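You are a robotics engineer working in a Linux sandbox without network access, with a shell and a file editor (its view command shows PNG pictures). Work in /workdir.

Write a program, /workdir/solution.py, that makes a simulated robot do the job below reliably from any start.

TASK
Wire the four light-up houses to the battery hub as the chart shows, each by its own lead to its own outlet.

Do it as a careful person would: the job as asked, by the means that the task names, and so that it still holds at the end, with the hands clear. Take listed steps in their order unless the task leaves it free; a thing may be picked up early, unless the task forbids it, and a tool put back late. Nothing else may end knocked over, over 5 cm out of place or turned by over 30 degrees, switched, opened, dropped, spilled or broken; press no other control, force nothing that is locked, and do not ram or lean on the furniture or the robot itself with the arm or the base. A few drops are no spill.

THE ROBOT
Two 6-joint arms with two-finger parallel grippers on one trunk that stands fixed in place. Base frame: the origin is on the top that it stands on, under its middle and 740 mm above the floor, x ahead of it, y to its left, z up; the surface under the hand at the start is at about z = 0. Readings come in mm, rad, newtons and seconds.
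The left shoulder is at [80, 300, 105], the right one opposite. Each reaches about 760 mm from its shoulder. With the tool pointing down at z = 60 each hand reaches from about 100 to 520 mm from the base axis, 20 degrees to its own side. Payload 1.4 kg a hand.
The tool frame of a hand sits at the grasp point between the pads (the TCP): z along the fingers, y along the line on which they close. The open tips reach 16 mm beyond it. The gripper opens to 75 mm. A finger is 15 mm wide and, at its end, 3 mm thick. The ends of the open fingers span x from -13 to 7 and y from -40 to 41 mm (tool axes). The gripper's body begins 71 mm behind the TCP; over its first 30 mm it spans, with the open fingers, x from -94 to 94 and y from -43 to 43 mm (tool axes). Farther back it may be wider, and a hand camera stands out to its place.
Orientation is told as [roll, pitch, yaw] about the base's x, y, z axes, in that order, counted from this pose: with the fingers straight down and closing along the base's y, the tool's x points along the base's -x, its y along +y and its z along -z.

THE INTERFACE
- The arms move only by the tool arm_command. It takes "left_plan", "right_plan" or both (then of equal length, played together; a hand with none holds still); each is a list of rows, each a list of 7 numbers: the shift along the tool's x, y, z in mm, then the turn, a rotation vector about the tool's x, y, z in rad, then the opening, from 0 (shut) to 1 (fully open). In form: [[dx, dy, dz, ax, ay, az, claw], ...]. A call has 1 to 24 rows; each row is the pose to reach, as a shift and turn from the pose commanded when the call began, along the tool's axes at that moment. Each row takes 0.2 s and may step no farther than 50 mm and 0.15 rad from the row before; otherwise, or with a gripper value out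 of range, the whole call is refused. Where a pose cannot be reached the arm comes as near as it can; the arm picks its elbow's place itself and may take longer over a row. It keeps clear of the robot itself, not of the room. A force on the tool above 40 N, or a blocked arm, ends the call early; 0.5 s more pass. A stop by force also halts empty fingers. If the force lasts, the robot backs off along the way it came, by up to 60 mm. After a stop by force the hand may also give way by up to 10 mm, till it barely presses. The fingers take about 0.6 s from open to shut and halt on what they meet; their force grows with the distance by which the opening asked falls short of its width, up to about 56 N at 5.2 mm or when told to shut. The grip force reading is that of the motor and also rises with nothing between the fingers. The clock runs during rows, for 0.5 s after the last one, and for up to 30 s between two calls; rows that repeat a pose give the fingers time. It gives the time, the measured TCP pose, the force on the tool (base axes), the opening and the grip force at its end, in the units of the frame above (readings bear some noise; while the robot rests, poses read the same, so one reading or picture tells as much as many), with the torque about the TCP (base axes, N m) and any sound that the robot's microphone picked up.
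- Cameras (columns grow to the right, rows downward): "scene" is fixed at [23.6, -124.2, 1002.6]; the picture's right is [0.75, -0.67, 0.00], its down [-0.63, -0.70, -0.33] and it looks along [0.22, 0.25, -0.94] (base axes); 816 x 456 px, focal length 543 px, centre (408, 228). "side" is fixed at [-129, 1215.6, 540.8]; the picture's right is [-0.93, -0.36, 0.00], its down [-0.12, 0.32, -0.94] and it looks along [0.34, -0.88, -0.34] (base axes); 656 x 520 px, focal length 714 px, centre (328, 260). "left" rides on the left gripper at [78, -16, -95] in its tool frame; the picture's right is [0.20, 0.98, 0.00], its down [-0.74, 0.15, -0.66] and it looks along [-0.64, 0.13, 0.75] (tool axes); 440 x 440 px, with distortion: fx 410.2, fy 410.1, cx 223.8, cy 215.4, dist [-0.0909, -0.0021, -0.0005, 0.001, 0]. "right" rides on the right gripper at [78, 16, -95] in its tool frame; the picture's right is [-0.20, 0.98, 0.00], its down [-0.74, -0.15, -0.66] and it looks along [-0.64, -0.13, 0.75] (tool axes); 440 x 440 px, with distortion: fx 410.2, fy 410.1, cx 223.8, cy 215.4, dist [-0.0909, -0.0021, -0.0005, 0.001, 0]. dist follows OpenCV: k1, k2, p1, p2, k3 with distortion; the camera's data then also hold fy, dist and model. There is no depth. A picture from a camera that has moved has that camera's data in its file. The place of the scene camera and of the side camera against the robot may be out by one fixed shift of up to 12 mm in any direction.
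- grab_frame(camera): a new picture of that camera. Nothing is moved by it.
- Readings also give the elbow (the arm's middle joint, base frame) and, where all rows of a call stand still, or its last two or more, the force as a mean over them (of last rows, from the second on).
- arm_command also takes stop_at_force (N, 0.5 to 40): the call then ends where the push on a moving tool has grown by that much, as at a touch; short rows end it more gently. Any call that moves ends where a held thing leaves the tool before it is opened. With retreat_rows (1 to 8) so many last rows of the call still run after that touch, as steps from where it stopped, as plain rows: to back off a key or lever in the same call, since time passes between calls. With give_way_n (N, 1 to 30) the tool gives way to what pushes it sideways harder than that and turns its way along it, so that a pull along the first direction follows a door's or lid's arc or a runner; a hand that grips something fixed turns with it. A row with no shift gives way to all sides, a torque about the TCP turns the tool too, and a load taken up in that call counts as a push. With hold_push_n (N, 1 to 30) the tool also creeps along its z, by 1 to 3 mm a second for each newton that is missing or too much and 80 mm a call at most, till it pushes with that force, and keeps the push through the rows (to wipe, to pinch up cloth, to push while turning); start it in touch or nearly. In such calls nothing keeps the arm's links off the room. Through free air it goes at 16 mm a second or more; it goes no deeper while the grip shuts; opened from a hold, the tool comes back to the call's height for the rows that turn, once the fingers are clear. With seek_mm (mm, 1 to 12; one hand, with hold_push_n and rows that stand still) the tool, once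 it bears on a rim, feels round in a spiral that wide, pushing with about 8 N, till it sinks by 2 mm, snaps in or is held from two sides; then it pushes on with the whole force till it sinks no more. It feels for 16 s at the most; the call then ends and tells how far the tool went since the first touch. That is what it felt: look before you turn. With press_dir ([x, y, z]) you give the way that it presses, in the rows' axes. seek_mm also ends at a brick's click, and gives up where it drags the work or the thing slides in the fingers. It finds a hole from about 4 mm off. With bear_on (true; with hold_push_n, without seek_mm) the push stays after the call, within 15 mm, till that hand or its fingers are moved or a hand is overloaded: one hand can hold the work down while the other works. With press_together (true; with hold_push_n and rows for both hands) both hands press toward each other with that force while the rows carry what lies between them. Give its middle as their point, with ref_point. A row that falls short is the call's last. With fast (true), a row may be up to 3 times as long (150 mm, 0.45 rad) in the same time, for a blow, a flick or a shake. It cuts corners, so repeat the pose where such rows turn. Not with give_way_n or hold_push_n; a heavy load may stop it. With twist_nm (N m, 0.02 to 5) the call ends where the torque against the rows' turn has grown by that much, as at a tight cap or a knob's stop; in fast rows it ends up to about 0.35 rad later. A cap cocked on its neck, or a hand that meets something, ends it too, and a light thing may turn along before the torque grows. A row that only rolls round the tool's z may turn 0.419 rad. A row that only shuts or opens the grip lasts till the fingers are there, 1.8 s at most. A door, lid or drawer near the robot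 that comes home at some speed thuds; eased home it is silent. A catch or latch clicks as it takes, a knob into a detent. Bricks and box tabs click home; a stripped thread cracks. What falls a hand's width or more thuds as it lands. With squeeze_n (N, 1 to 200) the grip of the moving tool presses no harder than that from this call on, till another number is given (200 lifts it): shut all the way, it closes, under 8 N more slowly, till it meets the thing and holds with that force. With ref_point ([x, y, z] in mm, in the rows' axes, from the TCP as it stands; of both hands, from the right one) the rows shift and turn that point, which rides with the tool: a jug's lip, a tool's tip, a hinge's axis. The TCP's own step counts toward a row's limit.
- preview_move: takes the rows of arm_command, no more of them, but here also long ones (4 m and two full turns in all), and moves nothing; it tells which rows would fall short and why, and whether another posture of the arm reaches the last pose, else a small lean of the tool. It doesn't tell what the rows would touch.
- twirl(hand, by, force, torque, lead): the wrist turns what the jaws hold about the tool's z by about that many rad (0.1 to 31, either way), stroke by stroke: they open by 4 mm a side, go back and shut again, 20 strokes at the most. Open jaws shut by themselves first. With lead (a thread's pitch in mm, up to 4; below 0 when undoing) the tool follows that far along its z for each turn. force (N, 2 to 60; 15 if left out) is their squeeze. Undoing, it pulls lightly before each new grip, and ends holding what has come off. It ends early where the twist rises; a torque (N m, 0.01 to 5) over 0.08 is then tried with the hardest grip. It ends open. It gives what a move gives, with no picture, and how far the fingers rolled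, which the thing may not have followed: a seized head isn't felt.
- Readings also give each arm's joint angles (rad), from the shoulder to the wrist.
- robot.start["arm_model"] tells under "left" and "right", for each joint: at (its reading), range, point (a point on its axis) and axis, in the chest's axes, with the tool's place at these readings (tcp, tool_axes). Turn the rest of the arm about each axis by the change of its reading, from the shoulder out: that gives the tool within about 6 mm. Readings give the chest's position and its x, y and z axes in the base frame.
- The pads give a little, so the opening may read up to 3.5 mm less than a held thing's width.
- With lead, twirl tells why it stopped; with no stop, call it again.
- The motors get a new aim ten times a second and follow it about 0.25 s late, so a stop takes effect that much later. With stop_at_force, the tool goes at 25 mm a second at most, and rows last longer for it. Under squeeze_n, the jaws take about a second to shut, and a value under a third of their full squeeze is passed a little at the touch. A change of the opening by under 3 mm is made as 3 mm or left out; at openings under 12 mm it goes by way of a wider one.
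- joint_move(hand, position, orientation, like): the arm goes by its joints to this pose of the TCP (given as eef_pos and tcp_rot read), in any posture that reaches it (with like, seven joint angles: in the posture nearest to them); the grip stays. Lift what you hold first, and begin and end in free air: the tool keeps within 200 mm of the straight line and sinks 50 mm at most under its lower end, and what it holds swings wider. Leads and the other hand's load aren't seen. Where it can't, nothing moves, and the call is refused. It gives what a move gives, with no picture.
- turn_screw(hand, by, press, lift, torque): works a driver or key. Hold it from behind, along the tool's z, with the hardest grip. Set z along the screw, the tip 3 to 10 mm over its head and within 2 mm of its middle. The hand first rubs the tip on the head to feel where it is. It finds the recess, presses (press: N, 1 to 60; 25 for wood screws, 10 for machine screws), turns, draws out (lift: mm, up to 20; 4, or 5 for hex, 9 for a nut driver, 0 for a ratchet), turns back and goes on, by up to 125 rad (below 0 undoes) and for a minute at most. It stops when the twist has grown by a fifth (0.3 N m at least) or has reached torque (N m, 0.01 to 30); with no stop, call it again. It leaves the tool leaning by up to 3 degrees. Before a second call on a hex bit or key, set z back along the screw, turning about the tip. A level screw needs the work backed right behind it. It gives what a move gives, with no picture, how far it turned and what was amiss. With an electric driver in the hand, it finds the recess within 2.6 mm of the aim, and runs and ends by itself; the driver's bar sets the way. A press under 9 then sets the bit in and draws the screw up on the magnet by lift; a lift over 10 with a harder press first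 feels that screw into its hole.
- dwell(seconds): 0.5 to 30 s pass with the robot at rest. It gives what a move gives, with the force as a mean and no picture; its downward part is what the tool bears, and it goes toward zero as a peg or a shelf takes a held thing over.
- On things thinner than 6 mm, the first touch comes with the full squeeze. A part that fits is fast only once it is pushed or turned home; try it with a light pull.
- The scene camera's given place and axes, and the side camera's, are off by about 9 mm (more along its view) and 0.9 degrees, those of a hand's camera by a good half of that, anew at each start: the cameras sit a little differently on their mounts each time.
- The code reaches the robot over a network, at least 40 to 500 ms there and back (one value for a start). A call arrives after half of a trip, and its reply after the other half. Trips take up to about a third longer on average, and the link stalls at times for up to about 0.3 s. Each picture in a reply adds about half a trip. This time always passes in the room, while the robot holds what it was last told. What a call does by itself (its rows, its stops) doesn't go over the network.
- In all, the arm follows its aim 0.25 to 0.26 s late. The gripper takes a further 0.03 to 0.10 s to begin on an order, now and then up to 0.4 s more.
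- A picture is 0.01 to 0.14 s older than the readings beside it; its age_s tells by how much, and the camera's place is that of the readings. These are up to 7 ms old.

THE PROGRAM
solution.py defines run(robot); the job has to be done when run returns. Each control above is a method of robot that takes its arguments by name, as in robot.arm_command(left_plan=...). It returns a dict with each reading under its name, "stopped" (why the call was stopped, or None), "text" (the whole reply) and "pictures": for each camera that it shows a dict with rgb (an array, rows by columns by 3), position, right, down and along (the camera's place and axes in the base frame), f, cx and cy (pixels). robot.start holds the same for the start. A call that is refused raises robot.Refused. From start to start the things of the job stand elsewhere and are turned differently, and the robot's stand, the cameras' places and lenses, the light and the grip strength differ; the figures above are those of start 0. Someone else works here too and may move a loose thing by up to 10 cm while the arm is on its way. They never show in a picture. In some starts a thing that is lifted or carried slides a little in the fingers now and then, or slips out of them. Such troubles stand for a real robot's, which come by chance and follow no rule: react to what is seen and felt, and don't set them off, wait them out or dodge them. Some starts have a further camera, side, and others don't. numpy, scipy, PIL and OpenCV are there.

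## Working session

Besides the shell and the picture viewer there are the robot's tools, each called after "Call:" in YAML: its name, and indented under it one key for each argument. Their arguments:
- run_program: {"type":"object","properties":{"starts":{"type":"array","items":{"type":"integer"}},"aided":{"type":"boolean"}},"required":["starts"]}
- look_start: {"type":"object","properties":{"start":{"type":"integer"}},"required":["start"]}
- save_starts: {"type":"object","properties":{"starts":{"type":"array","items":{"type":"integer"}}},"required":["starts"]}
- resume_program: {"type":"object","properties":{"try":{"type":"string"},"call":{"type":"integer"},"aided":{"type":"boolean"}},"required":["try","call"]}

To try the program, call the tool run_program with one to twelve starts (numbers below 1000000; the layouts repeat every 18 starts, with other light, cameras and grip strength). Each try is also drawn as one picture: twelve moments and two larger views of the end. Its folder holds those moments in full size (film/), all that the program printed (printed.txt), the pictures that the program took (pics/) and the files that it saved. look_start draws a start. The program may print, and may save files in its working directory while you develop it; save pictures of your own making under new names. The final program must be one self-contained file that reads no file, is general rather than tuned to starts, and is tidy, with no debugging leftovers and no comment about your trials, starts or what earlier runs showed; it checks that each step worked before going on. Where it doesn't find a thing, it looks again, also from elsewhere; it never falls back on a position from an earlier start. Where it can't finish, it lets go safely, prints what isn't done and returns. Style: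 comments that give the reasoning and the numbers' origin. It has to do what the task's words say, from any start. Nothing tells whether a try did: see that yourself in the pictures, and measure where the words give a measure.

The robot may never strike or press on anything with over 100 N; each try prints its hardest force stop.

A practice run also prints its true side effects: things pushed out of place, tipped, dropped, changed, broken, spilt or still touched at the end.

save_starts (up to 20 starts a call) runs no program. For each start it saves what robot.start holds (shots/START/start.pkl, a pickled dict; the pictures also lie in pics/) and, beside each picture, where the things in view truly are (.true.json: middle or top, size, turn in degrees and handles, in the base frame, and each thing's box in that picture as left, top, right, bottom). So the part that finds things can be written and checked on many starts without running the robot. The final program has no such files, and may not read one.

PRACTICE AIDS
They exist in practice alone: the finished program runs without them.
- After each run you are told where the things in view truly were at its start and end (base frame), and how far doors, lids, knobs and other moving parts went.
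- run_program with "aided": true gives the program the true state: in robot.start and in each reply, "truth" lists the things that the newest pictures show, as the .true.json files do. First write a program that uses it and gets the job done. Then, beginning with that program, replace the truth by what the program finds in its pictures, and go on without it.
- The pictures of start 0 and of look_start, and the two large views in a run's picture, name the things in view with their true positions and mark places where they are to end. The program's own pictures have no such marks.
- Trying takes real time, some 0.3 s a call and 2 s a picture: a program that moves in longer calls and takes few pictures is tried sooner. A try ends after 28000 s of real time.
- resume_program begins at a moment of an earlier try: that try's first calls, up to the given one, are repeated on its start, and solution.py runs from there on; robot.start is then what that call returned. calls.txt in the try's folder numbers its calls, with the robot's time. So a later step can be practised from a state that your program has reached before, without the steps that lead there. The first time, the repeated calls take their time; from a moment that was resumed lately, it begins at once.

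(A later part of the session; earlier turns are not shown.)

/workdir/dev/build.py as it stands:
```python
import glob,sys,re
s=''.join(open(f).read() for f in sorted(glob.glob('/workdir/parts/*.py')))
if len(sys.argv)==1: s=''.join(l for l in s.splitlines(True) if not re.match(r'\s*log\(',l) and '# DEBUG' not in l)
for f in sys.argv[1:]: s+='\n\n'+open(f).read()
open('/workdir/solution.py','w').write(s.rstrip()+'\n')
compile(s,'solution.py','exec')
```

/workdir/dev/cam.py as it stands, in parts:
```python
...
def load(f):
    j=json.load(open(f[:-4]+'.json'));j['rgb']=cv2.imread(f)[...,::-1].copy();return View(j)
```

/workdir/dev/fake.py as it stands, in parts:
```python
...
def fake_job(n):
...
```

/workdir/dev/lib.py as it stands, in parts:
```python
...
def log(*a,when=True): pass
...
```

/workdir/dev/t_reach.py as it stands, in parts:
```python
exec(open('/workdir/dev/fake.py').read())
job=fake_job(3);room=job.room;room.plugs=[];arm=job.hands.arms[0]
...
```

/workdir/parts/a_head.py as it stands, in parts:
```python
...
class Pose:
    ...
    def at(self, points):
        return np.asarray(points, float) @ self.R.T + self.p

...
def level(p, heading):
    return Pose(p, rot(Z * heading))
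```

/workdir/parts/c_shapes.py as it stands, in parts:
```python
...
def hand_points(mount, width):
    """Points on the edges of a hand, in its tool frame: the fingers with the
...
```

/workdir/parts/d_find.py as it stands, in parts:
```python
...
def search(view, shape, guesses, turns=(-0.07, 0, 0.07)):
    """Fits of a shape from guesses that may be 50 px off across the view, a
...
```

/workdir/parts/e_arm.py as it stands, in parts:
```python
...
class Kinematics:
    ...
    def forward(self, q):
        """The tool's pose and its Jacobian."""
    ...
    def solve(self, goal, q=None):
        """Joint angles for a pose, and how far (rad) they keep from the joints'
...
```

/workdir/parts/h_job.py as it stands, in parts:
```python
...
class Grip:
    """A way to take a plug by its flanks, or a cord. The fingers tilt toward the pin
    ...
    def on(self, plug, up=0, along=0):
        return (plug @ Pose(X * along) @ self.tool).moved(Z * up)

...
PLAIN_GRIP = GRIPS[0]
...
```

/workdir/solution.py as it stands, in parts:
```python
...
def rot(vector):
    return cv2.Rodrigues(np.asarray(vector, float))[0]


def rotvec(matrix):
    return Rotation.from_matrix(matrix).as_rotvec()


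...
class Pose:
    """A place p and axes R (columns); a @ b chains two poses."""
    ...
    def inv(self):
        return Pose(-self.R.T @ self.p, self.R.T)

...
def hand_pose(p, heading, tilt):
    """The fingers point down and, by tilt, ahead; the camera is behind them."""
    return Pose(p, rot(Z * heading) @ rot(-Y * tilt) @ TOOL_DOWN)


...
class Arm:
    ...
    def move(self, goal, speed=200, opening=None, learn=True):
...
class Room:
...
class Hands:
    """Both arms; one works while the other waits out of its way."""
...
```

```bash
cd /workdir && cat > dev/t_self.py <<'EOF'
exec(open('/workdir/dev/fake.py').read())
import pickle,re,collections
job=fake_job(3);D=pickle.load(open('/workdir/runs/020_start3/self.pkl','rb'))
R=[]
for side,route,text in D:
    arm=job.hands.arms[side=='right']
    bad=[int(x) for x in re.search(r'short: row ([0-9, ]+)',text).group(1).replace(',',' ').split()] if 'short' in text else []
    if bad and 'body' not in text: continue
    for k,q in enumerate(route):
        if bad and k+1>bad[0]: break
        pose=arm.told.forward(q)[0];cam=pose.at(arm.mount.p-[0,0,10])
        P=pose.at(hand_points(arm.mount,75));rel=P-arm.told.base
        r=np.hypot(rel[:,0],rel[:,1]);low=rel[:,2]<170
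        c=cam-arm.told.base
        R.append((k+1 in bad,side,np.hypot(*c[:2]),c[2],r[low].min(initial=999),q,c,pose.p-arm.told.base,float(re.search(r'short by ([0-9.]+)',text).group(1)) if k+1 in bad else 0))
print('BAD')
for r in sorted(R,key=lambda r:-r[2]):
    if r[0]: print(r[1],'cam r %.0f z %.0f  hand r %.0f'%r[2:5],r[5].round(2),r[6].round(),r[7].round(),r[8])
print('GOOD')
for r in [r for r in sorted(R,key=lambda r:r[2]) if not r[0]][:60]:
    print(r[1],'cam r %.0f z %.0f  hand r %.0f'%r[2:5],r[5].round(2),r[6].round(),r[7].round())
arm=job.hands.arms[0]
for p,h in (([202,202,7.5],-11),):
    for up in (19,0):
        pose=PLAIN_GRIP.on(level(p,np.radians(h)),up);c=pose.at(arm.mount.p-[0,0,10])-arm.told.base;print(np.hypot(*c[:2]),c,arm.told.solve(pose))
EOF
python3 dev/t_self.py
```

```text
BAD
left cam r 429 z 123  hand r 384 [ 1.44  0.71  1.09  1.28  1.08 -1.44] [ 128. -409.  123.] [  18. -453.   68.] 7.0
left cam r 322 z 162  hand r 257 [ 1.58  0.21  1.79  1.13  1.42 -1.53] [ 108. -303.  162.] [  17. -322.   70.] 16.0
right cam r 313 z 170  hand r 275 [1.39 0.32 1.68 1.12 1.57 0.92] [-50. 309. 170.] [ 27. 330.  66.] 7.0
right cam r 294 z 152  hand r 257 [1.41 0.14 1.85 0.98 1.82 0.99] [-46. 291. 152.] [ 56. 316.  75.] 11.0
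left cam r 158 z 155  hand r 48 [ 0.01 -0.6   2.35  1.46  2.02  1.65] [135. -82. 155.] [110.  31.  96.] 4.0
right cam r 153 z 166  hand r 123 [ 1.52 -0.02  2.09  1.05  1.58 -0.48] [ 48. 145. 166.] [ 32. 224.  63.] 4.0
left cam r 144 z 185  hand r 46 [ 0.57 -0.61  2.42  1.32  1.57  1.13] [   9. -143.  185.] [ 66. -89.  81.] 14.0
right cam r 139 z 132  hand r 39 [ 0.35 -0.67  2.48  1.33  1.99  1.43] [ 72. 118. 132.] [106.  10.  68.] 23.0
right cam r 137 z 204  hand r 43 [-0.53 -0.61  2.35  1.4   1.57  1.06] [124.  58. 204.] [106. -19.  99.] 11.0
left cam r 129 z 177  hand r 45 [ 0.29 -0.66  2.4   1.37  1.43 -1.38] [102.  79. 177.] [110. -13.  85.] 11.0
right cam r 129 z 147  hand r 72 [ 1.35 -0.45  2.5   1.09  1.57 -1.11] [116.  57. 147.] [ 68. 119.  43.] 11.0
left cam r 127 z 137  hand r 76 [ 1.17 -0.53  2.46  1.12  1.31 -1.2 ] [116. -50. 137.] [  53. -132.   57.] 10.0
right cam r 122 z 186  hand r 43 [-0.77 -0.68  2.37  1.36  1.7   1.01] [120.  25. 186.] [ 85. -60.  95.] 38.0
left cam r 120 z 179  hand r 43 [ 1.34 -0.67  2.4   1.35  1.44 -1.27] [113. -39. 179.] [  44. -100.   86.] 16.0
right cam r 117 z 167  hand r 44 [-0.31 -0.66  2.47  1.26  1.63  0.9 ] [ 87.  78. 167.] [102.  -8.  69.] 29.0
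left cam r 116 z 135  hand r 53 [-0.21 -0.54  2.59  1.08  1.57 -1.09] [ 38. 110. 135.] [101.  62.  31.] 37.0
right cam r 112 z 120  hand r 71 [ 0.83 -0.6   2.5   1.14  1.13 -1.24] [111.  15. 120.] [ 66. 121.  59.] 5.0
right cam r 98 z 213  hand r 41 [ 0.81 -0.66  2.26  1.47  1.44 -1.07] [ 93. -31. 213.] [ 81.  61. 121.] 7.0
left cam r 90 z 161  hand r 57 [-0.65 -0.64  2.49  1.22  1.61  0.64] [ 80. -42. 161.] [88. 44. 63.] 36.0
left cam r 81 z 109  hand r 54 [ 0.89 -0.56  2.54  0.72  1.39 -0.34] [ 61. -54. 109.] [ 110. -160.   51.] 19.0
right cam r 81 z 106  hand r 48 [ 0.32 -0.81  2.61  1.17  1.12 -1.15] [ 65. -48. 106.] [88. 66. 48.] 21.0
left cam r 75 z 134  hand r 48 [-0.19 -0.82  2.51  1.27  1.15 -1.08] [ 24.  71. 134.] [104. -13.  73.] 10.0
right cam r 72 z 140  hand r 45 [ 0.99 -0.45  2.45  0.98  1.51 -0.47] [ 64.  32. 140.] [ 92. 122.  51.] 10.0
right cam r 71 z 144  hand r 44 [-0.1  -0.67  2.45  0.89  1.62  0.1 ] [ 68.  20. 144.] [178. -21.  86.] 6.0
left cam r 70 z 147  hand r 41 [ 0.15 -0.39  2.39  0.99  1.53 -0.27] [ 70.   4. 147.] [160. -19.  56.] 11.0
right cam r 68 z 204  hand r 54 [-0.87 -0.66  2.3   1.39  1.47 -0.76] [-33. -59. 204.] [ 55. -86. 112.] 6.0
right cam r 68 z 144  hand r 39 [ 0.99 -0.5   2.42  0.94  1.48 -0.29] [ 48.  49. 144.] [ 92. 143.  66.] 13.0
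right cam r 67 z 150  hand r 37 [ 1.08 -0.33  2.4   1.04  1.58 -0.33] [ 50.  45. 150.] [ 81. 120.  48.] 19.0
right cam r 66 z 129  hand r 42 [ 0.2  -0.68  2.52  0.87  1.63  0.15] [ 51.  42. 129.] [165.  31.  66.] 13.0
left cam r 65 z 159  hand r 37 [-0.02 -0.34  2.36  1.07  1.59 -0.11] [ 65.  -1. 159.] [148.  10.  59.] 17.0
left cam r 64 z 161  hand r 35 [ 0.73 -0.42  2.36  1.05  1.56 -0.05] [ 40. -50. 161.] [ 117. -103.   69.] 9.0
left cam r 59 z 176  hand r 43 [-0.47 -0.42  2.36  1.19  1.58 -0.41] [ 28.  52. 176.] [105.  74.  74.] 23.0
right cam r 59 z 151  hand r 44 [ 0.96 -0.6   2.54  1.17  1.57  0.35] [-36.  46. 151.] [37. 78. 48.] 13.0
left cam r 59 z 142  hand r 34 [ 1.17 -0.67  2.46  0.9   1.49 -0.14] [ 18. -56. 142.] [  61. -164.   82.] 33.0
right cam r 56 z 175  hand r 40 [ 0.77 -0.43  2.38  1.19  1.57 -0.43] [ 56.   5. 175.] [100.  71.  71.] 6.0
left cam r 56 z 145  hand r 30 [ 0.28 -1.15  2.51  1.34  1.81  0.46] [-35. -44. 145.] [75. -1. 90.] 7.0
right cam r 56 z 166  hand r 27 [-0.65 -0.61  2.36  1.08  1.36 -0.41] [ 29. -47. 166.] [134. -81.  95.] 45.0
right cam r 55 z 180  hand r 42 [ 0.34 -0.37  2.32  1.19  1.57 -0.04] [ 47.  29. 180.] [124.  42.  75.] 5.0
right cam r 55 z 152  hand r 34 [-0.96 -0.54  2.45  1.06  1.6   0.16] [ 52. -16. 152.] [  78. -107.   62.] 21.0
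right cam r 51 z 155  hand r 27 [ 0.61 -0.7   2.42  0.97  1.49 -0.14] [ 39.  33. 155.] [132. 101.  95.] 16.0
right cam r 50 z 164  hand r 23 [-0.4  -0.68  2.39  1.03  1.54  0.01] [ 50.   0. 164.] [147. -55.  97.] 14.0
right cam r 49 z 143  hand r 21 [ 0.54 -0.68  2.47  0.99  1.36 -0.4 ] [ 49.   8. 143.] [123.  94.  78.] 26.0
left cam r 49 z 156  hand r 37 [-0.58 -0.54  2.5   1.16  1.58  0.23] [ 43. -23. 156.] [85. 45. 53.] 5.0
right cam r 40 z 130  hand r 27 [-0.16 -0.82  2.59  1.08  1.64  0.23] [ 16.  37. 130.] [105. -18.  53.] 27.0
left cam r 38 z 173  hand r 8 [-0.46 -0.66  2.36  1.14  1.4  -0.32] [ 27.  26. 173.] [132.  49.  99.] 35.0
left cam r 36 z 164  hand r 15 [ 0.19 -0.64  2.4   1.09  1.52 -0.15] [ 35.  -7. 164.] [138. -27.  86.] 28.0
right cam r 36 z 180  hand r 21 [ 0.21 -0.72  2.36  1.24  1.44 -0.47] [ 25. -26. 180.] [114.  27. 102.] 18.0
right cam r 36 z 185  hand r 21 [ 0.19 -0.52  2.35  1.24  1.62  0.03] [ 28.  22. 185.] [115.  14.  88.] 11.0
left cam r 20 z 188  hand r 10 [-0.17 -0.56  2.36  1.28  1.6  -0.06] [ 20.  -4. 188.] [100.  25.  88.] 23.0
left cam r 17 z 197  hand r 86 [ 0.52 -0.55  2.34  1.33  1.58 -0.09] [ 11. -12. 197.] [ 87. -44.  95.] 20.0
left cam r 11 z 190  hand r 65 [-0.7  -0.75  2.37  1.35  1.57 -0.08] [ -3. -11. 190.] [ 63.  58. 101.] 28.0
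GOOD
right cam r 9 z 207  hand r 102 [-0.53 -0.73  2.27  1.34  1.54 -0.09] [  9.   3. 207.] [ 94. -55. 127.]
right cam r 9 z 217  hand r 90 [ 0.06 -0.66  2.24  1.4   1.54 -0.21] [  7.  -6. 217.] [100.   1. 126.]
right cam r 19 z 216  hand r 72 [-0.05 -0.7   2.27  1.43  1.53 -0.31] [ -6. -18. 216.] [ 87. -10. 124.]
right cam r 22 z 212  hand r 107 [-0.13 -0.6   2.24  1.34  1.57 -0.13] [ 22.  -2. 212.] [115. -21. 123.]
right cam r 22 z 210  hand r 84 [-0.36 -0.65  2.27  1.37  1.54 -0.32] [  3. -22. 210.] [ 94. -44. 119.]
right cam r 25 z 215  hand r 66 [-0.1  -0.72  2.27  1.45  1.52 -0.36] [-10. -22. 215.] [ 82. -15. 124.]
left cam r 26 z 194  hand r 89 [-0.44 -0.73  2.35  1.35  1.61  0.1 ] [ 10. -24. 194.] [ 81.  40. 105.]
right cam r 29 z 219  hand r 117 [ 0.19 -0.58  2.2   1.34  1.57 -0.09] [ 27.  12. 219.] [121.  20. 129.]
right cam r 30 z 201  hand r 83 [-1.04 -0.72  2.28  1.33  1.45 -0.44] [-18. -25. 201.] [ 59. -95. 123.]
right cam r 31 z 210  hand r 111 [-0.27 -0.69  2.24  1.32  1.59  0.08] [ 24.  19. 210.] [114. -32. 130.]
right cam r 36 z 194  hand r 106 [-0.16 -0.56  2.3   1.25  1.53 -0.29] [ 30. -21. 194.] [123. -27. 103.]
right cam r 39 z 191  hand r 88 [-0.29 -0.59  2.33  1.27  1.51 -0.39] [ 19. -34. 191.] [111. -41.  99.]
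left cam r 40 z 201  hand r 120 [ 0.52 -0.47  2.27  1.28  1.58 -0.05] [ 30. -27. 201.] [109. -57. 102.]
left cam r 41 z 210  hand r 114 [-0.32 -0.62  2.21  1.27  1.47 -0.34] [ 29.  29. 210.] [133.  41. 133.]
right cam r 41 z 190  hand r 50 [-0.33 -0.6   2.33  1.27  1.51 -0.43] [ 15. -38. 190.] [107. -45.  98.]
left cam r 42 z 209  hand r 110 [-0.36 -0.63  2.21  1.28  1.46 -0.38] [ 25.  33. 209.] [130.  46. 132.]
left cam r 42 z 211  hand r 125 [-0.2  -0.59  2.19  1.26  1.5  -0.25] [ 39.  17. 211.] [143.  27. 134.]
left cam r 46 z 193  hand r 109 [ 0.03 -0.5   2.3   1.26  1.62  0.09] [ 39. -24. 193.] [123.   2.  97.]
right cam r 46 z 189  hand r 37 [ 0.31 -0.59  2.29  1.18  1.48 -0.32] [ 46.  -2. 189.] [138.  46. 109.]
right cam r 47 z 198  hand r 129 [-0.   -0.51  2.25  1.23  1.56 -0.15] [ 47.  -1. 198.] [141.  -5. 109.]
left cam r 47 z 182  hand r 42 [-0.22 -0.6   2.31  1.13  1.46 -0.15] [ 46.   5. 182.] [151.  22. 106.]
right cam r 47 z 215  hand r 136 [ 0.07 -0.52  2.18  1.3   1.61  0.02] [ 43.  19. 215.] [138.   4. 127.]
left cam r 50 z 188  hand r 43 [-0.67 -0.69  2.29  1.12  1.58  0.06] [ 49.  10. 188.] [123.  96. 123.]
left cam r 51 z 227  hand r 138 [ 0.3  -0.48  2.13  1.34  1.57  0.01] [ 41. -31. 227.] [133. -42. 135.]
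left cam r 52 z 181  hand r 38 [-0.32 -0.43  2.33  1.19  1.59 -0.29] [ 39.  34. 181.] [119.  55.  80.]
left cam r 55 z 214  hand r 146 [-0.04 -0.54  2.16  1.23  1.53 -0.12] [ 55.  -2. 214.] [159.   5. 136.]
left cam r 55 z 149  hand r 36 [ 0.34 -1.08  2.49  1.31  1.82  0.5 ] [-25. -49. 149.] [85. -8. 93.]
left cam r 55 z 187  hand r 48 [-0.13 -0.41  2.28  1.2   1.6  -0.15] [ 54.  11. 187.] [138.  30.  89.]
right cam r 56 z 159  hand r 43 [ 0.85 -0.54  2.47  1.16  1.57  0.26] [-16.  54. 159.] [61. 86. 59.]
left cam r 57 z 156  hand r 41 [ 0.4  -0.97  2.46  1.25  1.82  0.51] [-10. -56. 156.] [101. -20.  98.]
left cam r 57 z 158  hand r 39 [-0.67 -0.8   2.42  1.03  1.7   0.24] [ 57.  -1. 158.] [112. 104. 103.]
left cam r 57 z 227  hand r 143 [ 0.32 -0.46  2.12  1.33  1.58  0.02] [ 46. -35. 227.] [138. -46. 136.]
left cam r 58 z 171  hand r 44 [-0.25 -0.57  2.4   1.17  1.61  0.25] [ 47. -33. 171.] [120.  25.  79.]
right cam r 58 z 205  hand r 57 [-0.76 -0.67  2.3   1.39  1.48 -0.66] [-26. -52. 205.] [ 63. -77. 113.]
left cam r 58 z 159  hand r 42 [-0.63 -0.8   2.42  1.04  1.71  0.26] [ 58.  -4. 159.] [115.  99. 104.]
left cam r 58 z 208  hand r 91 [ 0.25 -0.74  2.19  1.38  1.21 -0.79] [ 44.  38. 208.] [110. -58. 150.]
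right cam r 58 z 197  hand r 86 [-1.34 -0.65  2.27  1.29  1.39 -0.63] [-36. -46. 197.] [  33. -125.  119.]
left cam r 59 z 197  hand r 57 [ 0.7  -0.76  2.3   1.38  1.36 -0.75] [ 49.  32. 197.] [ 76. -70. 120.]
left cam r 59 z 198  hand r 63 [ 0.68 -0.73  2.29  1.36  1.37 -0.73] [ 52.  28. 198.] [ 82. -72. 121.]
right cam r 59 z 142  hand r 46 [ 0.03 -0.72  2.51  1.07  1.67  0.33] [ 32.  50. 142.] [125.   2.  65.]
left cam r 60 z 213  hand r 113 [ 0.32 -0.66  2.17  1.32  1.27 -0.65] [ 55.  22. 213.] [127. -67. 150.]
left cam r 60 z 193  hand r 134 [-0.4  -0.67  2.27  1.14  1.63  0.18] [ 59. -11. 193.] [143.  63. 127.]
right cam r 60 z 215  hand r 149 [-0.63 -0.47  2.16  1.26  1.58 -0.01] [ 56. -23. 215.] [122. -93. 127.]
left cam r 60 z 206  hand r 73 [ 0.18 -0.79  2.21  1.44  1.17 -0.9 ] [ 37.  48. 206.] [100. -52. 150.]
right cam r 61 z 182  hand r 48 [ 0.35 -0.35  2.3   1.18  1.57 -0.02] [ 51.  34. 182.] [129.  46.  78.]
left cam r 61 z 163  hand r 46 [-0.53 -0.79  2.4   1.06  1.73  0.3 ] [ 60. -13. 163.] [123.  87. 107.]
left cam r 61 z 172  hand r 48 [-0.21 -0.56  2.39  1.17  1.61  0.27] [ 49. -36. 172.] [123.  21.  81.]
left cam r 61 z 202  hand r 82 [ 0.65 -0.65  2.25  1.32  1.39 -0.66] [ 59.  17. 202.] [ 99. -79. 123.]
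right cam r 62 z 221  hand r 150 [ 0.3  -0.47  2.13  1.28  1.59  0.02] [ 51.  34. 221.] [148.  43. 133.]
left cam r 62 z 205  hand r 68 [ 0.15 -0.81  2.21  1.46  1.15 -0.95] [ 35.  51. 205.] [ 96. -50. 150.]
left cam r 62 z 195  hand r 139 [ 0.21 -0.43  2.23  1.19  1.54 -0.2 ] [ 61.  -7. 195.] [152. -29. 103.]
left cam r 63 z 222  hand r 141 [-0.22 -0.45  2.12  1.28  1.58 -0.21] [ 59.  23. 222.] [153.  45. 134.]
left cam r 63 z 162  hand r 51 [-0.39 -0.53  2.46  1.17  1.59  0.33] [ 51. -37. 162.] [101.  29.  61.]
left cam r 63 z 154  hand r 47 [ 0.08 -0.67  2.42  1.16  1.26 -0.72] [ 48.  42. 154.] [129. -34.  85.]
right cam r 64 z 231  hand r 142 [-0.43 -0.44  2.08  1.31  1.56 -0.23] [ 53. -36. 231.] [142. -74. 143.]
right cam r 65 z 170  hand r 44 [ 0.74 -0.46  2.38  1.14  1.57  0.2 ] [ 11.  64. 170.] [92. 95. 72.]
right cam r 65 z 185  hand r 60 [-0.17 -0.53  2.27  1.09  1.49 -0.09] [ 65.  -0. 185.] [170. -20. 110.]
right cam r 66 z 217  hand r 145 [-0.42 -0.47  2.15  1.27  1.6   0.09] [ 66.  -1. 217.] [140. -64. 130.]
right cam r 66 z 180  hand r 51 [ 0.72 -0.39  2.32  1.18  1.58 -0.4 ] [ 64.  15. 180.] [115.  78.  78.]
left cam r 66 z 201  hand r 99 [ 0.02 -0.6   2.27  1.3   1.67  0.37] [ 39. -53. 201.] [122.  -2. 115.]
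91.60729827863499 [ 16.48 -90.11  94.77] (array([ 0.75, -0.71,  2.64,  0.77,  1.83,  0.51]), np.float64(0.4105136381634469))
91.60729827863499 [ 16.48 -90.11  75.77] (array([ 0.75, -0.69,  2.71,  0.68,  1.83,  0.51]), np.float64(0.33999683750400456))
```

```bash
cd /workdir && cat > dev/t_elbow.py <<'EOF'
exec(open('/workdir/dev/fake.py').read())
import re,glob
job=fake_job(3);out=[]
for f in sorted(glob.glob('/workdir/runs/02[5-9]_*/log.txt')+glob.glob('/workdir/runs/03*/log.txt')):
    L=open(f).read().splitlines()
    for k,l in enumerate(L):
        m=re.search(r'CHOOSE (\w+) \[(.*?)\] (-?\d+) (left|right) tilt (\S+) turned (\w+) lean (\S+) open (\d+)',l)
        if not m: continue
        p=[float(x) for x in m.group(2).replace(',',' ').split()];arm=job.hands.arms[m.group(4)=='right']
        g=Grip(float(m.group(5)),m.group(6)=='True',float(m.group(7)),int(m.group(8)))
        pose=g.on(level([p[0],p[1],7.5],np.radians(int(m.group(3)))));q=arm.told.solve(pose)[0]
        rest=[]
        for x in L[k+1:]:
            if 'CHOOSE' in x: break
            rest.append(x)
        sb=[x[x.index('SETBACK')+8:][:60] for x in rest if 'SETBACK' in x]
        rel=pose.at(hand_points(arm.mount,g.opening))-arm.told.base
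        out.append((q[2],f.split('/')[-2],l[:6],q.round(2),round(np.hypot(*rel[rel[:,2]<170,:2].T).min()),g.name,sb[:1]))
for o in sorted(out,key=lambda o:-o[0]):
    if o[0]>2.38 and not (o[1]=='028_start40' and int(o[2])>900): print(*o[1:])
print(len(out))
EOF
python3 dev/t_elbow.py | cut -c1-200
```

```text
028_start40   882  [ 0.77 -0.7   2.72  0.69  1.83  0.52] 76 tilt 0.5 turned False lean 0.0 open 26 ['the left arm was held up: row 3 (row 3: the arm would meet t']
028_start40   861  [ 0.75 -0.69  2.71  0.68  1.83  0.51] 76 tilt 0.5 turned False lean 0.0 open 34 ['the left arm was held up: row 3 (row 3: the arm would meet t']
028_start40   842  [ 0.87 -0.58  2.66  0.76  2.    0.61] 82 tilt 0.5 turned False lean 0.15 open 26 ['the left arm was held up: row 4 (row 4: the arm would meet t']
028_start14   402  [ 0.67 -0.55  2.65  0.77  1.99  0.96] 98 tilt 0.5 turned False lean 0.0 open 34 ['the yellow plug did not find its house']
028_start39   306  [ 0.47 -0.53  2.64  0.72  1.18 -0.86] 86 tilt 0.5 turned False lean 0.0 open 34 []
027_start10   681  [-0.02 -0.53  2.63  0.99  2.07  1.45] 90 tilt 0.5 turned False lean 0.0 open 34 ['the white plug needs another grip']
026_start14   114  [ 0.03 -0.51  2.62  0.77  2.01  1.03] 105 tilt 0.5 turned False lean 0.0 open 34 []
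026_start16   410  [ 0.79 -0.48  2.62  0.61  1.74  1.21] 126 tilt 0.3 turned False lean -0.3 open 26 ['the blue plug needs another grip']
027_start10   308  [ 1.12 -0.49  2.62  0.7   1.97  0.89] 113 tilt 0.5 turned True lean 0.0 open 34 ['the white plug is no longer where it was']
027_start14   126  [ 0.04 -0.5   2.62  0.78  2.01  1.05] 106 tilt 0.5 turned False lean 0.0 open 34 []
028_start14   129  [ 0.04 -0.5   2.62  0.78  2.01  1.05] 106 tilt 0.5 turned False lean 0.0 open 34 []
028_start14   371  [ 0.89 -0.49  2.61  0.86  2.05  1.23] 104 tilt 0.5 turned False lean 0.0 open 34 ['the yellow plug is no longer where it was']
027_start4   723  [ 0.21 -0.49  2.61  0.88  1.09 -1.28] 104 tilt 0.5 turned False lean 0.0 open 34 []
028_start16   498  [ 0.75 -0.35  2.6   0.33  1.43 -0.8 ] 146 tilt 0.5 turned False lean 0.3 open 26 ['the red plug is not home in its house']
027_start27   712  [ 1.09 -0.49  2.6   0.71  1.69  0.81] 115 tilt 0.3 turned True lean -0.15 open 26 []
026_start16   130  [ 0.4  -0.46  2.6   0.78  1.12 -1.08] 112 tilt 0.5 turned False lean 0.0 open 34 ['the blue plug is no longer where it was']
027_start4   784  [ 0.59 -0.46  2.6   0.81  1.11 -1.15] 112 tilt 0.5 turned False lean 0.0 open 34 ['the blue plug is no longer where it was']
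027_start16   163  [ 0.4  -0.46  2.6   0.78  1.12 -1.09] 113 tilt 0.5 turned False lean 0.0 open 34 ['the blue plug is no longer where it was']
025_start38   686  [ 0.99 -0.44  2.6   0.69  1.98  0.91] 121 tilt 0.5 turned False lean 0.0 open 34 ['the red plug needs another grip']
025_start31   523  [ 0.72 -0.42  2.59  0.56  1.27 -0.6 ] 86 tilt 0.5 turned False lean 0.0 open 34 ['the yellow plug is no longer where it was']
028_start16   133  [ 0.41 -0.45  2.59  0.76  1.12 -1.07] 114 tilt 0.5 turned False lean 0.0 open 34 []
026_start14   435  [ 0.38 -0.45  2.59  0.82  2.04  1.19] 112 tilt 0.5 turned False lean 0.0 open 34 ['the yellow plug is no longer where it was']
027_start10   136  [ 0.42 -0.45  2.59  0.8   1.11 -1.15] 114 tilt 0.5 turned False lean 0.0 open 34 []
028_start14   495  [ 0.25 -0.41  2.59  0.55  1.28 -0.58] 87 tilt 0.5 turned False lean 0.0 open 34 []
027_start6   866  [ 0.42 -0.45  2.59  0.85  1.09 -1.26] 112 tilt 0.5 turned False lean 0.0 open 34 ['the blue plug is not home in outlet 2']
027_start17   739  [ 0.96 -0.39  2.58  0.56  1.25 -0.65] 93 tilt 0.5 turned False lean 0.0 open 34 []
027_start3  1032  [ 0.63 -0.41  2.58  0.72  2.01  1.02] 124 tilt 0.5 turned False lean 0.0 open 34 ['the yellow plug is no longer where it was']
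027_start14   613  [ 0.51 -0.41  2.57  0.83  2.05  1.24] 119 tilt 0.5 turned False lean 0.0 open 34 ['the yellow plug is no longer where it was']
027_start10   706  [-0.62 -0.42  2.57  1.07  1.08 -1.73] 98 tilt 0.5 turned True lean 0.0 open 34 ['no hand can get at the white cord']
028_start14   786  [ 0.07 -0.32  2.57  0.42  1.23 -0.  ] 96 tilt 0.5 turned False lean -0.3 open 26 []
026_start17   721  [ 0.99 -0.37  2.56  0.55  1.26 -0.64] 98 tilt 0.5 turned False lean 0.0 open 34 []
027_start3  1063  [ 0.69 -0.39  2.56  0.7   2.    1.  ] 130 tilt 0.5 turned False lean 0.0 open 34 []
027_start12   510  [ 0.35 -0.38  2.56  0.7   1.11 -1.33] 135 tilt 0.5 turned False lean 0.15 open 26 ['another cord hangs on the blue plug']
028_start44   459  [ 1.1  -0.34  2.56  0.42  1.74 -0.01] 97 tilt 0.5 turned False lean -0.15 open 26 ['the yellow plug is no longer where it was']
026_start1   774  [ 1.05 -0.36  2.56  0.57  1.23 -0.7 ] 103 tilt 0.5 turned False lean 0.0 open 34 ['the blue plug is no longer where it was']
028_start14   718  [ 0.75 -0.34  2.56  0.48  1.85  0.21] 98 tilt 0.5 turned False lean 0.15 open 26 ['the red lead lies over its own plug']
026_start14   441  [-0.26 -0.37  2.56  0.65  1.17 -0.89] 114 tilt 0.5 turned False lean 0.0 open 34 []
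026_start16   428  [ 0.99 -0.36  2.55  0.62  1.95  0.83] 140 tilt 0.5 turned True lean 0.0 open 26 []
026_start27   898  [ 0.18 -0.37  2.55  0.68  1.99  0.96] 135 tilt 0.5 turned False lean 0.0 open 34 []
027_start10   294  [ 0.43 -0.33  2.55  0.49  1.31 -0.51] 99 tilt 0.5 turned False lean 0.0 open 34 ['the white plug is no longer where it was']
027_start10   236  [ 0.55 -0.35  2.55  0.58  1.21 -0.75] 109 tilt 0.5 turned False lean 0.0 open 34 []
027_start12   835  [ 1.27 -0.39  2.55  1.01  1.47 -1.77] 108 tilt 0.1 turned False lean 0.0 open 34 []
026_start16   176  [ 0.33 -0.31  2.54  0.43  1.44 -0.25] 100 tilt 0.5 turned False lean 0.0 open 34 ['the white plug is not held well: the fingers are 0.0 mm apar']
027_start14   671  [-0.45 -0.37  2.54  0.93  2.07  1.48] 121 tilt 0.5 turned True lean 0.0 open 34 ['the blue plug is no longer where it was']
028_start16   876  [ 0.3  -0.37  2.54  0.92  1.07 -1.46] 122 tilt 0.5 turned False lean 0.0 open 34 ['the blue plug is no longer where it was']
027_start6   967  [ 0.73 -0.35  2.54  0.72  1.12 -1.07] 129 tilt 0.5 turned False lean 0.0 open 34 ['the blue plug is no longer where it was']
028_start16   819  [-0.54 -0.3   2.54  0.41  1.6   0.05] 106 tilt 0.5 turned False lean 0.0 open 34 []
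026_start14   380  [ 0.5  -0.35  2.54  0.72  2.02  1.08] 136 tilt 0.5 turned False lean 0.0 open 34 ['the yellow plug is not home in outlet 1']
027_start10   663  [-0.02 -0.35  2.53  1.01  2.07  1.67] 115 tilt 0.5 turned False lean 0.0 open 34 ['the white plug is no longer where it was']
025_start26   732  [ 1.03 -0.35  2.53  0.87  2.06  1.38] 129 tilt 0.5 turned True lean 0.0 open 34 []
026_start16   459  [ 0.47 -0.34  2.53  0.79  1.1  -1.22] 134 tilt 0.5 turned False lean 0.0 open 34 ['the blue plug is not held well: the fingers are 0.0 mm apart']
027_start12   654  [ 1.15 -0.31  2.53  0.56  1.92  0.74] 153 tilt 0.5 turned False lean 0.0 open 34 []
026_start5   721  [ 0.93 -0.32  2.53  0.67  1.14 -0.99] 129 tilt 0.5 turned False lean 0.0 open 34 []
028_start14    98  [ 0.2  -0.33  2.52  0.76  2.04  1.17] 139 tilt 0.5 turned False lean 0.0 open 34 []
027_start3   348  [ 0.57 -0.34  2.52  0.72  1.4  -0.58] 77 tilt 0.3 turned False lean 0.0 open 34 []
028_start41   800  [ 0.92 -0.31  2.52  0.7   1.13 -1.05] 135 tilt 0.5 turned False lean 0.0 open 34 []
028_start14   568  [-0.54 -0.34  2.52  0.97  1.47 -1.66] 122 tilt 0.1 turned False lean 0.0 open 34 ['the blue plug is no longer where it was']
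028_start14   760  [ 0.87 -0.26  2.51  0.52  2.02  0.27] 103 tilt 0.5 turned False lean 0.3 open 26 ['the red lead lies over its own plug']
026_start14    85  [ 0.22 -0.32  2.51  0.78  2.05  1.23] 139 tilt 0.5 turned False lean 0.0 open 34 []
027_start14    95  [ 0.22 -0.32  2.51  0.78  2.05  1.23] 139 tilt 0.5 turned False lean 0.0 open 34 []
027_start6   138  [ 0.44 -0.29  2.51  0.54  1.23 -0.7 ] 117 tilt 0.5 turned False lean 0.0 open 34 []
027_start10   971  [ 1.19 -0.31  2.51  0.77  1.08 -0.92] 103 tilt 0.5 turned False lean -0.15 open 26 ['the blue plug is not home in outlet 2']
028_start16   743  [ 0.49 -0.27  2.51  0.4   1.67  0.18] 120 tilt 0.5 turned False lean 0.0 open 34 ['the red plug is no longer where it was']
028_start42   126  [ 0.45 -0.28  2.51  0.54  1.24 -0.69] 117 tilt 0.5 turned False lean 0.0 open 34 []
026_start1   783  [ 1.07 -0.31  2.51  0.71  1.12 -1.09] 140 tilt 0.5 turned False lean 0.0 open 34 []
026_start16   417  [ 0.41 -0.31  2.51  0.8   1.09 -1.26] 141 tilt 0.5 turned False lean 0.0 open 34 ['the blue plug is no longer where it was']
025_start26   390  [ 0.8  -0.26  2.51  0.41  1.43 -0.26] 112 tilt 0.5 turned False lean 0.0 open 34 ['the yellow plug is no longer where it was']
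025_start26   600  [ 1.03 -0.26  2.5   0.46  1.33 -0.47] 112 tilt 0.5 turned False lean 0.0 open 34 []
028_start42   818  [ 0.67 -0.3   2.5   0.79  1.09 -1.26] 143 tilt 0.5 turned False lean 0.0 open 34 ['a socket could not be made out']
028_start14   274  [-0.21 -0.27  2.5   0.59  1.19 -0.83] 128 tilt 0.5 turned False lean 0.0 open 34 []
028_start14   324  [ 0.69 -0.3   2.5   0.88  2.07  1.44] 138 tilt 0.5 turned False lean 0.0 open 34 []
027_start14   565  [ 0.62 -0.28  2.5   0.66  2.    1.  ] 152 tilt 0.5 turned False lean 0.0 open 34 []
028_start44   443  [ 1.27 -0.22  2.49  0.39  1.92  0.01] 118 tilt 0.5 turned False lean -0.3 open 26 ['the yellow plug is no longer where it was']
028_start44   849  [ 1.12 -0.25  2.49  0.46  1.82  0.49] 146 tilt 0.5 turned False lean 0.0 open 34 []
027_start12   823  [ 1.05 -0.32  2.49  1.06  1.29 -1.9 ] 113 tilt 0.3 turned False lean 0.0 open 34 ['the blue plug needs another grip']
027_start27   609  [ 0.75 -0.28  2.49  0.79  1.09 -1.26] 146 tilt 0.5 turned False lean 0.0 open 34 []
028_start44   556  [ 0.56 -0.26  2.49  0.55  1.21 -0.76] 126 tilt 0.5 turned False lean 0.0 open 34 []
026_start27  1004  [ 0.72 -0.31  2.49  1.02  1.28 -1.75] 123 tilt 0.3 turned False lean 0.0 open 34 ['the blue plug is no longer where it was']
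027_start16   984  [ 1.05 -0.23  2.49  0.41  1.43 -0.26] 118 tilt 0.5 turned False lean 0.0 open 34 ['no hand can get at the blue cord']
027_start10   311  [ 0.51 -0.28  2.49  0.96  1.07 -1.63] 132 tilt 0.5 turned False lean 0.0 open 34 ['the white plug is no longer where it was']
026_start14   491  [-0.44 -0.28  2.49  1.04  2.06  1.78] 124 tilt 0.5 turned True lean 0.0 open 34 ['the blue plug is no longer where it was']
026_start14   293  [-0.15 -0.25  2.49  0.54  1.22 -0.73] 127 tilt 0.5 turned False lean 0.0 open 34 ['the white plug is not held well: the fingers are 0.0 mm apar']
026_start16    86  [ 0.22 -0.27  2.48  0.78  1.09 -1.24] 149 tilt 0.5 turned False lean 0.0 open 34 []
027_start16   920  [ 1.06 -0.24  2.48  1.21  1.51 -1.71] 90 tilt 0.1 turned False lean -0.3 open 26 []
027_start10  1045  [ 1.12 -0.31  2.48  0.86  1.85  1.2 ] 136 tilt 0.3 turned False lean 0.0 open 34 ['the blue plug needs another grip']
025_start38   805  [ 0.22 -0.27  2.48  0.75  2.04  1.19] 151 tilt 0.5 turned False lean 0.0 open 34 []
028_start16    98  [ 0.22 -0.27  2.48  0.78  1.09 -1.26] 150 tilt 0.5 turned False lean 0.0 open 34 []
028_start41   324  [ 0.89 -0.23  2.48  0.44  1.35 -0.42] 120 tilt 0.5 turned False lean 0.0 open 34 ['the yellow plug is no longer where it was']
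027_start16    94  [ 0.22 -0.27  2.48  0.79  1.09 -1.28] 150 tilt 0.5 turned False lean 0.0 open 34 []
026_start1   480  [ 0.83 -0.24  2.47  0.6   1.17 -0.88] 138 tilt 0.5 turned False lean 0.0 open 34 []
025_start26   537  [ 0.89 -0.21  2.47  0.39  1.39 -0.62] 146 tilt 0.5 turned False lean -0.15 open 26 []
025_start31   348  [ 0.37 -0.2   2.47  0.5   1.12 -1.4 ] 184 tilt 0.5 turned False lean 0.3 open 26 []
025_start27   691  [ 1.03 -0.22  2.46  0.55  1.21 -0.78] 135 tilt 0.5 turned False lean 0.0 open 34 ['the yellow plug is no longer where it was']
027_start27   659  [ 0.5  -0.24  2.46  1.07  1.09 -1.89] 126 tilt 0.5 turned False lean 0.0 open 34 ['the blue plug is no longer where it was']
028_start39   299  [ 0.25 -0.24  2.46  0.87  1.07 -1.45] 150 tilt 0.5 turned False lean 0.0 open 34 ['the blue plug is no longer where it was']
026_start27   956  [ 0.73 -0.24  2.46  0.81  1.08 -1.34] 156 tilt 0.5 turned False lean 0.0 open 34 []
028_start44   805  [ 0.97 -0.25  2.46  0.95  1.47 -1.72] 139 tilt 0.1 turned False lean 0.0 open 34 []
025_start38   640  [ 1.1  -0.24  2.45  0.87  2.07  1.45] 151 tilt 0.5 turned False lean 0.0 open 34 []
027_start3   340  [ 0.25 -0.24  2.45  0.85  1.08 -1.42] 153 tilt 0.5 turned False lean 0.0 open 34 ['the blue plug is no longer where it was']
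025_start27   844  [ 0.5  -0.23  2.45  1.08  1.1  -1.91] 126 tilt 0.5 turned False lean 0.0 open 34 ['the blue plug is no longer where it was']
028_start14   233  [ 0.03 -0.19  2.45  0.49  1.23 -0.97] 176 tilt 0.5 turned False lean 0.15 open 26 []
025_start27   797  [ 0.73 -0.22  2.45  0.83  1.08 -1.38] 157 tilt 0.5 turned False lean 0.0 open 34 []
025_start27   618  [ 0.83 -0.21  2.44  0.61  1.16 -0.92] 147 tilt 0.5 turned False lean 0.0 open 34 ['the yellow plug is no longer where it was']
028_start42    93  [ 0.25 -0.18  2.43  0.58  1.18 -0.86] 149 tilt 0.5 turned False lean 0.0 open 34 []
028_start42   674  [ 0.99 -0.11  2.43  0.26  1.65 -0.45] 165 tilt 0.5 turned False lean -0.3 open 26 []
026_start14   550  [ 0.23 -0.16  2.43  0.4   1.39 -0.34] 135 tilt 0.5 turned False lean 0.0 open 34 ['the red plug is not held well: the fingers are 1.1 mm apart']
027_start6    99  [ 0.23 -0.18  2.42  0.6   1.16 -0.91] 153 tilt 0.5 turned False lean 0.0 open 34 []
028_start14   660  [ 0.24 -0.15  2.42  0.4   1.41 -0.31] 136 tilt 0.5 turned False lean 0.0 open 34 ['the red lead lies over its own plug']
027_start14   619  [ 0.33 -0.18  2.42  0.67  2.02  1.06] 173 tilt 0.5 turned False lean 0.0 open 34 []
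025_start31   126  [ 0.52 -0.19  2.42  0.96  1.07 -1.68] 150 tilt 0.5 turned False lean 0.0 open 34 []
027_start14   735  [ 0.25 -0.15  2.42  0.4   1.41 -0.31] 137 tilt 0.5 turned False lean 0.0 open 34 ['a cord holds the left hand back']
028_start16   884  [ 0.62 -0.2   2.42  0.62  1.56 -0.04] 95 tilt 0.3 turned False lean 0.0 open 34 []
027_start10   865  [ 0.56 -0.18  2.42  0.75  1.1  -1.23] 170 tilt 0.5 turned False lean 0.0 open 34 ['the yellow plug is no longer where it was']
026_start14    58  [-0.51 -0.18  2.41  0.84  2.07  1.43] 165 tilt 0.5 turned True lean 0.0 open 34 []
027_start14    66  [-0.51 -0.18  2.41  0.84  2.07  1.43] 165 tilt 0.5 turned True lean 0.0 open 34 []
025_start38   697  [ 1.21 -0.13  2.41  0.37  1.47 -0.18] 143 tilt 0.5 turned False lean 0.0 open 34 ['the red plug is no longer where it was']
027_start16  1049  [ 0.68 -0.17  2.41  1.03  2.06  1.83] 145 tilt 0.5 turned False lean 0.0 open 34 []
028_start40    99  [ 0.11 -0.17  2.4   0.96  1.07 -1.67] 156 tilt 0.5 turned False lean 0.0 open 34 []
027_start10  1086  [ 1.08 -0.16  2.4   0.77  2.05  1.29] 173 tilt 0.5 turned False lean 0.0 open 34 []
027_start12   564  [ 0.39 -0.16  2.4   0.76  1.09 -1.26] 174 tilt 0.5 turned False lean 0.0 open 34 []
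025_start29   773  [ 0.99 -0.15  2.4   0.57  1.18 -0.87] 158 tilt 0.5 turned False lean 0.0 open 34 []
025_start26   594  [ 0.84 -0.17  2.4   0.62  1.51 -0.2 ] 103 tilt 0.3 turned False lean 0.0 open 34 ['the yellow plug is no longer where it was']
027_start10  1050  [ 0.94 -0.17  2.4   0.84  1.64  0.74] 151 tilt 0.1 turned False lean 0.0 open 34 []
028_start14   766  [ 0.58 -0.17  2.4   0.62  1.61  0.12] 108 tilt 0.3 turned False lean 0.0 open 26 []
027_start4   107  [ 0.1  -0.16  2.39  0.98  1.08 -1.72] 156 tilt 0.5 turned False lean 0.0 open 34 []
025_start33   111  [ 0.71 -0.14  2.39  0.56  1.18 -0.85] 158 tilt 0.5 turned False lean 0.0 open 34 []
028_start43   143  [ 0.69 -0.16  2.39  0.61  1.55 -0.06] 105 tilt 0.3 turned False lean 0.0 open 34 []
026_start17   778  [ 1.03 -0.13  2.38  0.61  1.99  0.96] 188 tilt 0.5 turned True lean 0.0 open 34 ['another cord hangs on the blue plug']
028_start41   839  [ 1.02 -0.12  2.38  0.5   1.91  0.71] 192 tilt 0.5 turned False lean 0.0 open 34 []
028_start41   418  [ 0.76 -0.14  2.38  0.73  1.1  -1.22] 181 tilt 0.5 turned False lean 0.0 open 34 []
636
```

```bash
cd /workdir && cat > dev/x_self.py <<'EOF'
import pickle
def log(*a,when=True): pass
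def run(robot):
    rng=np.random.default_rng(2);room=Room();hands=Hands(robot,room);D=[]
    def prev(arm,poses):
        st=[arm.aim.inv()@p for p in poses]
        return robot.preview_move(**{arm.side+'_plan':[[float(v) for v in (*s.p,*rotvec(s.R),34/75)] for s in st]})
    def parked(arm):
        s=np.sign(arm.kin.base[1]);return hand_pose(arm.kin.base+[150,200*s,200],.9*s,.35)
    for arm in hands.arms:
        arm.move(Pose(arm.pose.p+[-30,0,20],rot(-Y*.25)@arm.pose.R));arm.move(parked(arm))
    for arm in hands.arms:
        s=np.sign(arm.kin.base[1]);n=0
        arm.move(hand_pose(arm.kin.base+[300,-100*s,150],-.3*s,.3),opening=34)
        while n<350:
            b=-s*rng.uniform(-.9,1.35);h=b+rng.uniform(-1.9,1.9);tilt=rng.choice([-.35,-.15,.1,.3,.5,.5,.5]);z=rng.choice([14,18,18,40,60,100]);lean=rng.choice([0,0,0,-.3,.3])
            P=[]
            for r in np.arange(260,80,-8):
                g=hand_pose(arm.kin.base+[r*np.cos(b),r*np.sin(b),z],h,tilt);g=Pose(g.p,rot(rot(Z*h)[:,0]*lean)@g.R)
                q,room_=arm.kin.solve(g)
                if room_<.03: break
                P.append((g,q))
            if len(P)<8: continue
            try: route=arm.kin.route(arm.pose,arm.q,P[0][0],200)
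            except Trouble: continue
            n+=1;Q=[route[len(route)//2]]+[q for g,q in P]
            r=prev(arm,[arm.told.forward(q)[0] for q in Q]);D.append((arm.side,np.array(Q),r['text']))
        arm.move(parked(arm))
    pickle.dump(D,open('self.pkl','wb'))
EOF
cp solution.py old/sol_028.py; python3 dev/build.py dev/x_self.py
```

```text
(no output)
```

Call:
run_program:
  starts: [3]

```text
start 3: the program ran to its end; ended at 244 s after 708 calls; force stops 0; side effects: none; picture: runs/029_start3/film.png
truly, at the start (base frame, mm): yellow lead middle [180.0, -104.0, 2.0]; yellow plug middle [237.0, 32.0, 8.0], turned -125.0 degrees; yellow plug middle [267.0, -5.0, 8.0], turned -103.0 degrees; white lead middle [312.0, 206.0, 3.0]; white plug middle [315.0, 62.0, 8.0], turned -82.0 degrees; white plug middle [356.0, 84.0, 8.0], turned -73.0 degrees; red lead middle [361.0, -146.0, 2.0]; red plug middle [322.0, -3.0, 8.0], turned -77.0 degrees; red plug middle [367.0, -14.0, 8.0], turned -93.0 degrees; blue lead middle [283.0, 344.0, 2.0]; blue plug middle [244.0, 201.0, 8.0], turned -100.0 degrees; blue plug middle [290.0, 212.0, 8.0], turned -116.0 degrees; tall turned pedestal middle [405.0, -355.0, 36.0], turned 0.0 degrees; lamp post middle [490.0, -348.0, 41.0], turned 0.0 degrees; short turned pedestal middle [330.0, -365.0, 26.0], turned 0.0 degrees; gold deer middle [410.0, -442.0, 28.0], turned -95.0 degrees
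truly, at the end (base frame, mm): yellow lead middle [180.0, -104.0, 2.0]; yellow plug middle [237.0, 32.0, 8.0], turned -125.0 degrees; yellow plug middle [267.0, -5.0, 8.0], turned -103.0 degrees; white lead middle [312.0, 206.0, 3.0]; white plug middle [315.0, 62.0, 8.0], turned -82.0 degrees; white plug middle [356.0, 84.0, 8.0], turned -73.0 degrees; red lead middle [361.0, -146.0, 2.0]; red plug middle [322.0, -3.0, 8.0], turned -77.0 degrees; red plug middle [367.0, -14.0, 8.0], turned -93.0 degrees; blue lead middle [283.0, 344.0, 2.0]; blue plug middle [244.0, 201.0, 8.0], turned -100.0 degrees; blue plug middle [290.0, 212.0, 8.0], turned -116.0 degrees; checked village house middle [250.0, -532.0, 53.0], turned -91.0 degrees; gingham village house middle [322.0, -532.0, 53.0], turned -94.0 degrees; snow roof middle [252.0, -395.0, 24.0], turned -87.0 degrees; short turned pedestal middle [330.0, -442.0, 26.0], turned 0.0 degrees
```

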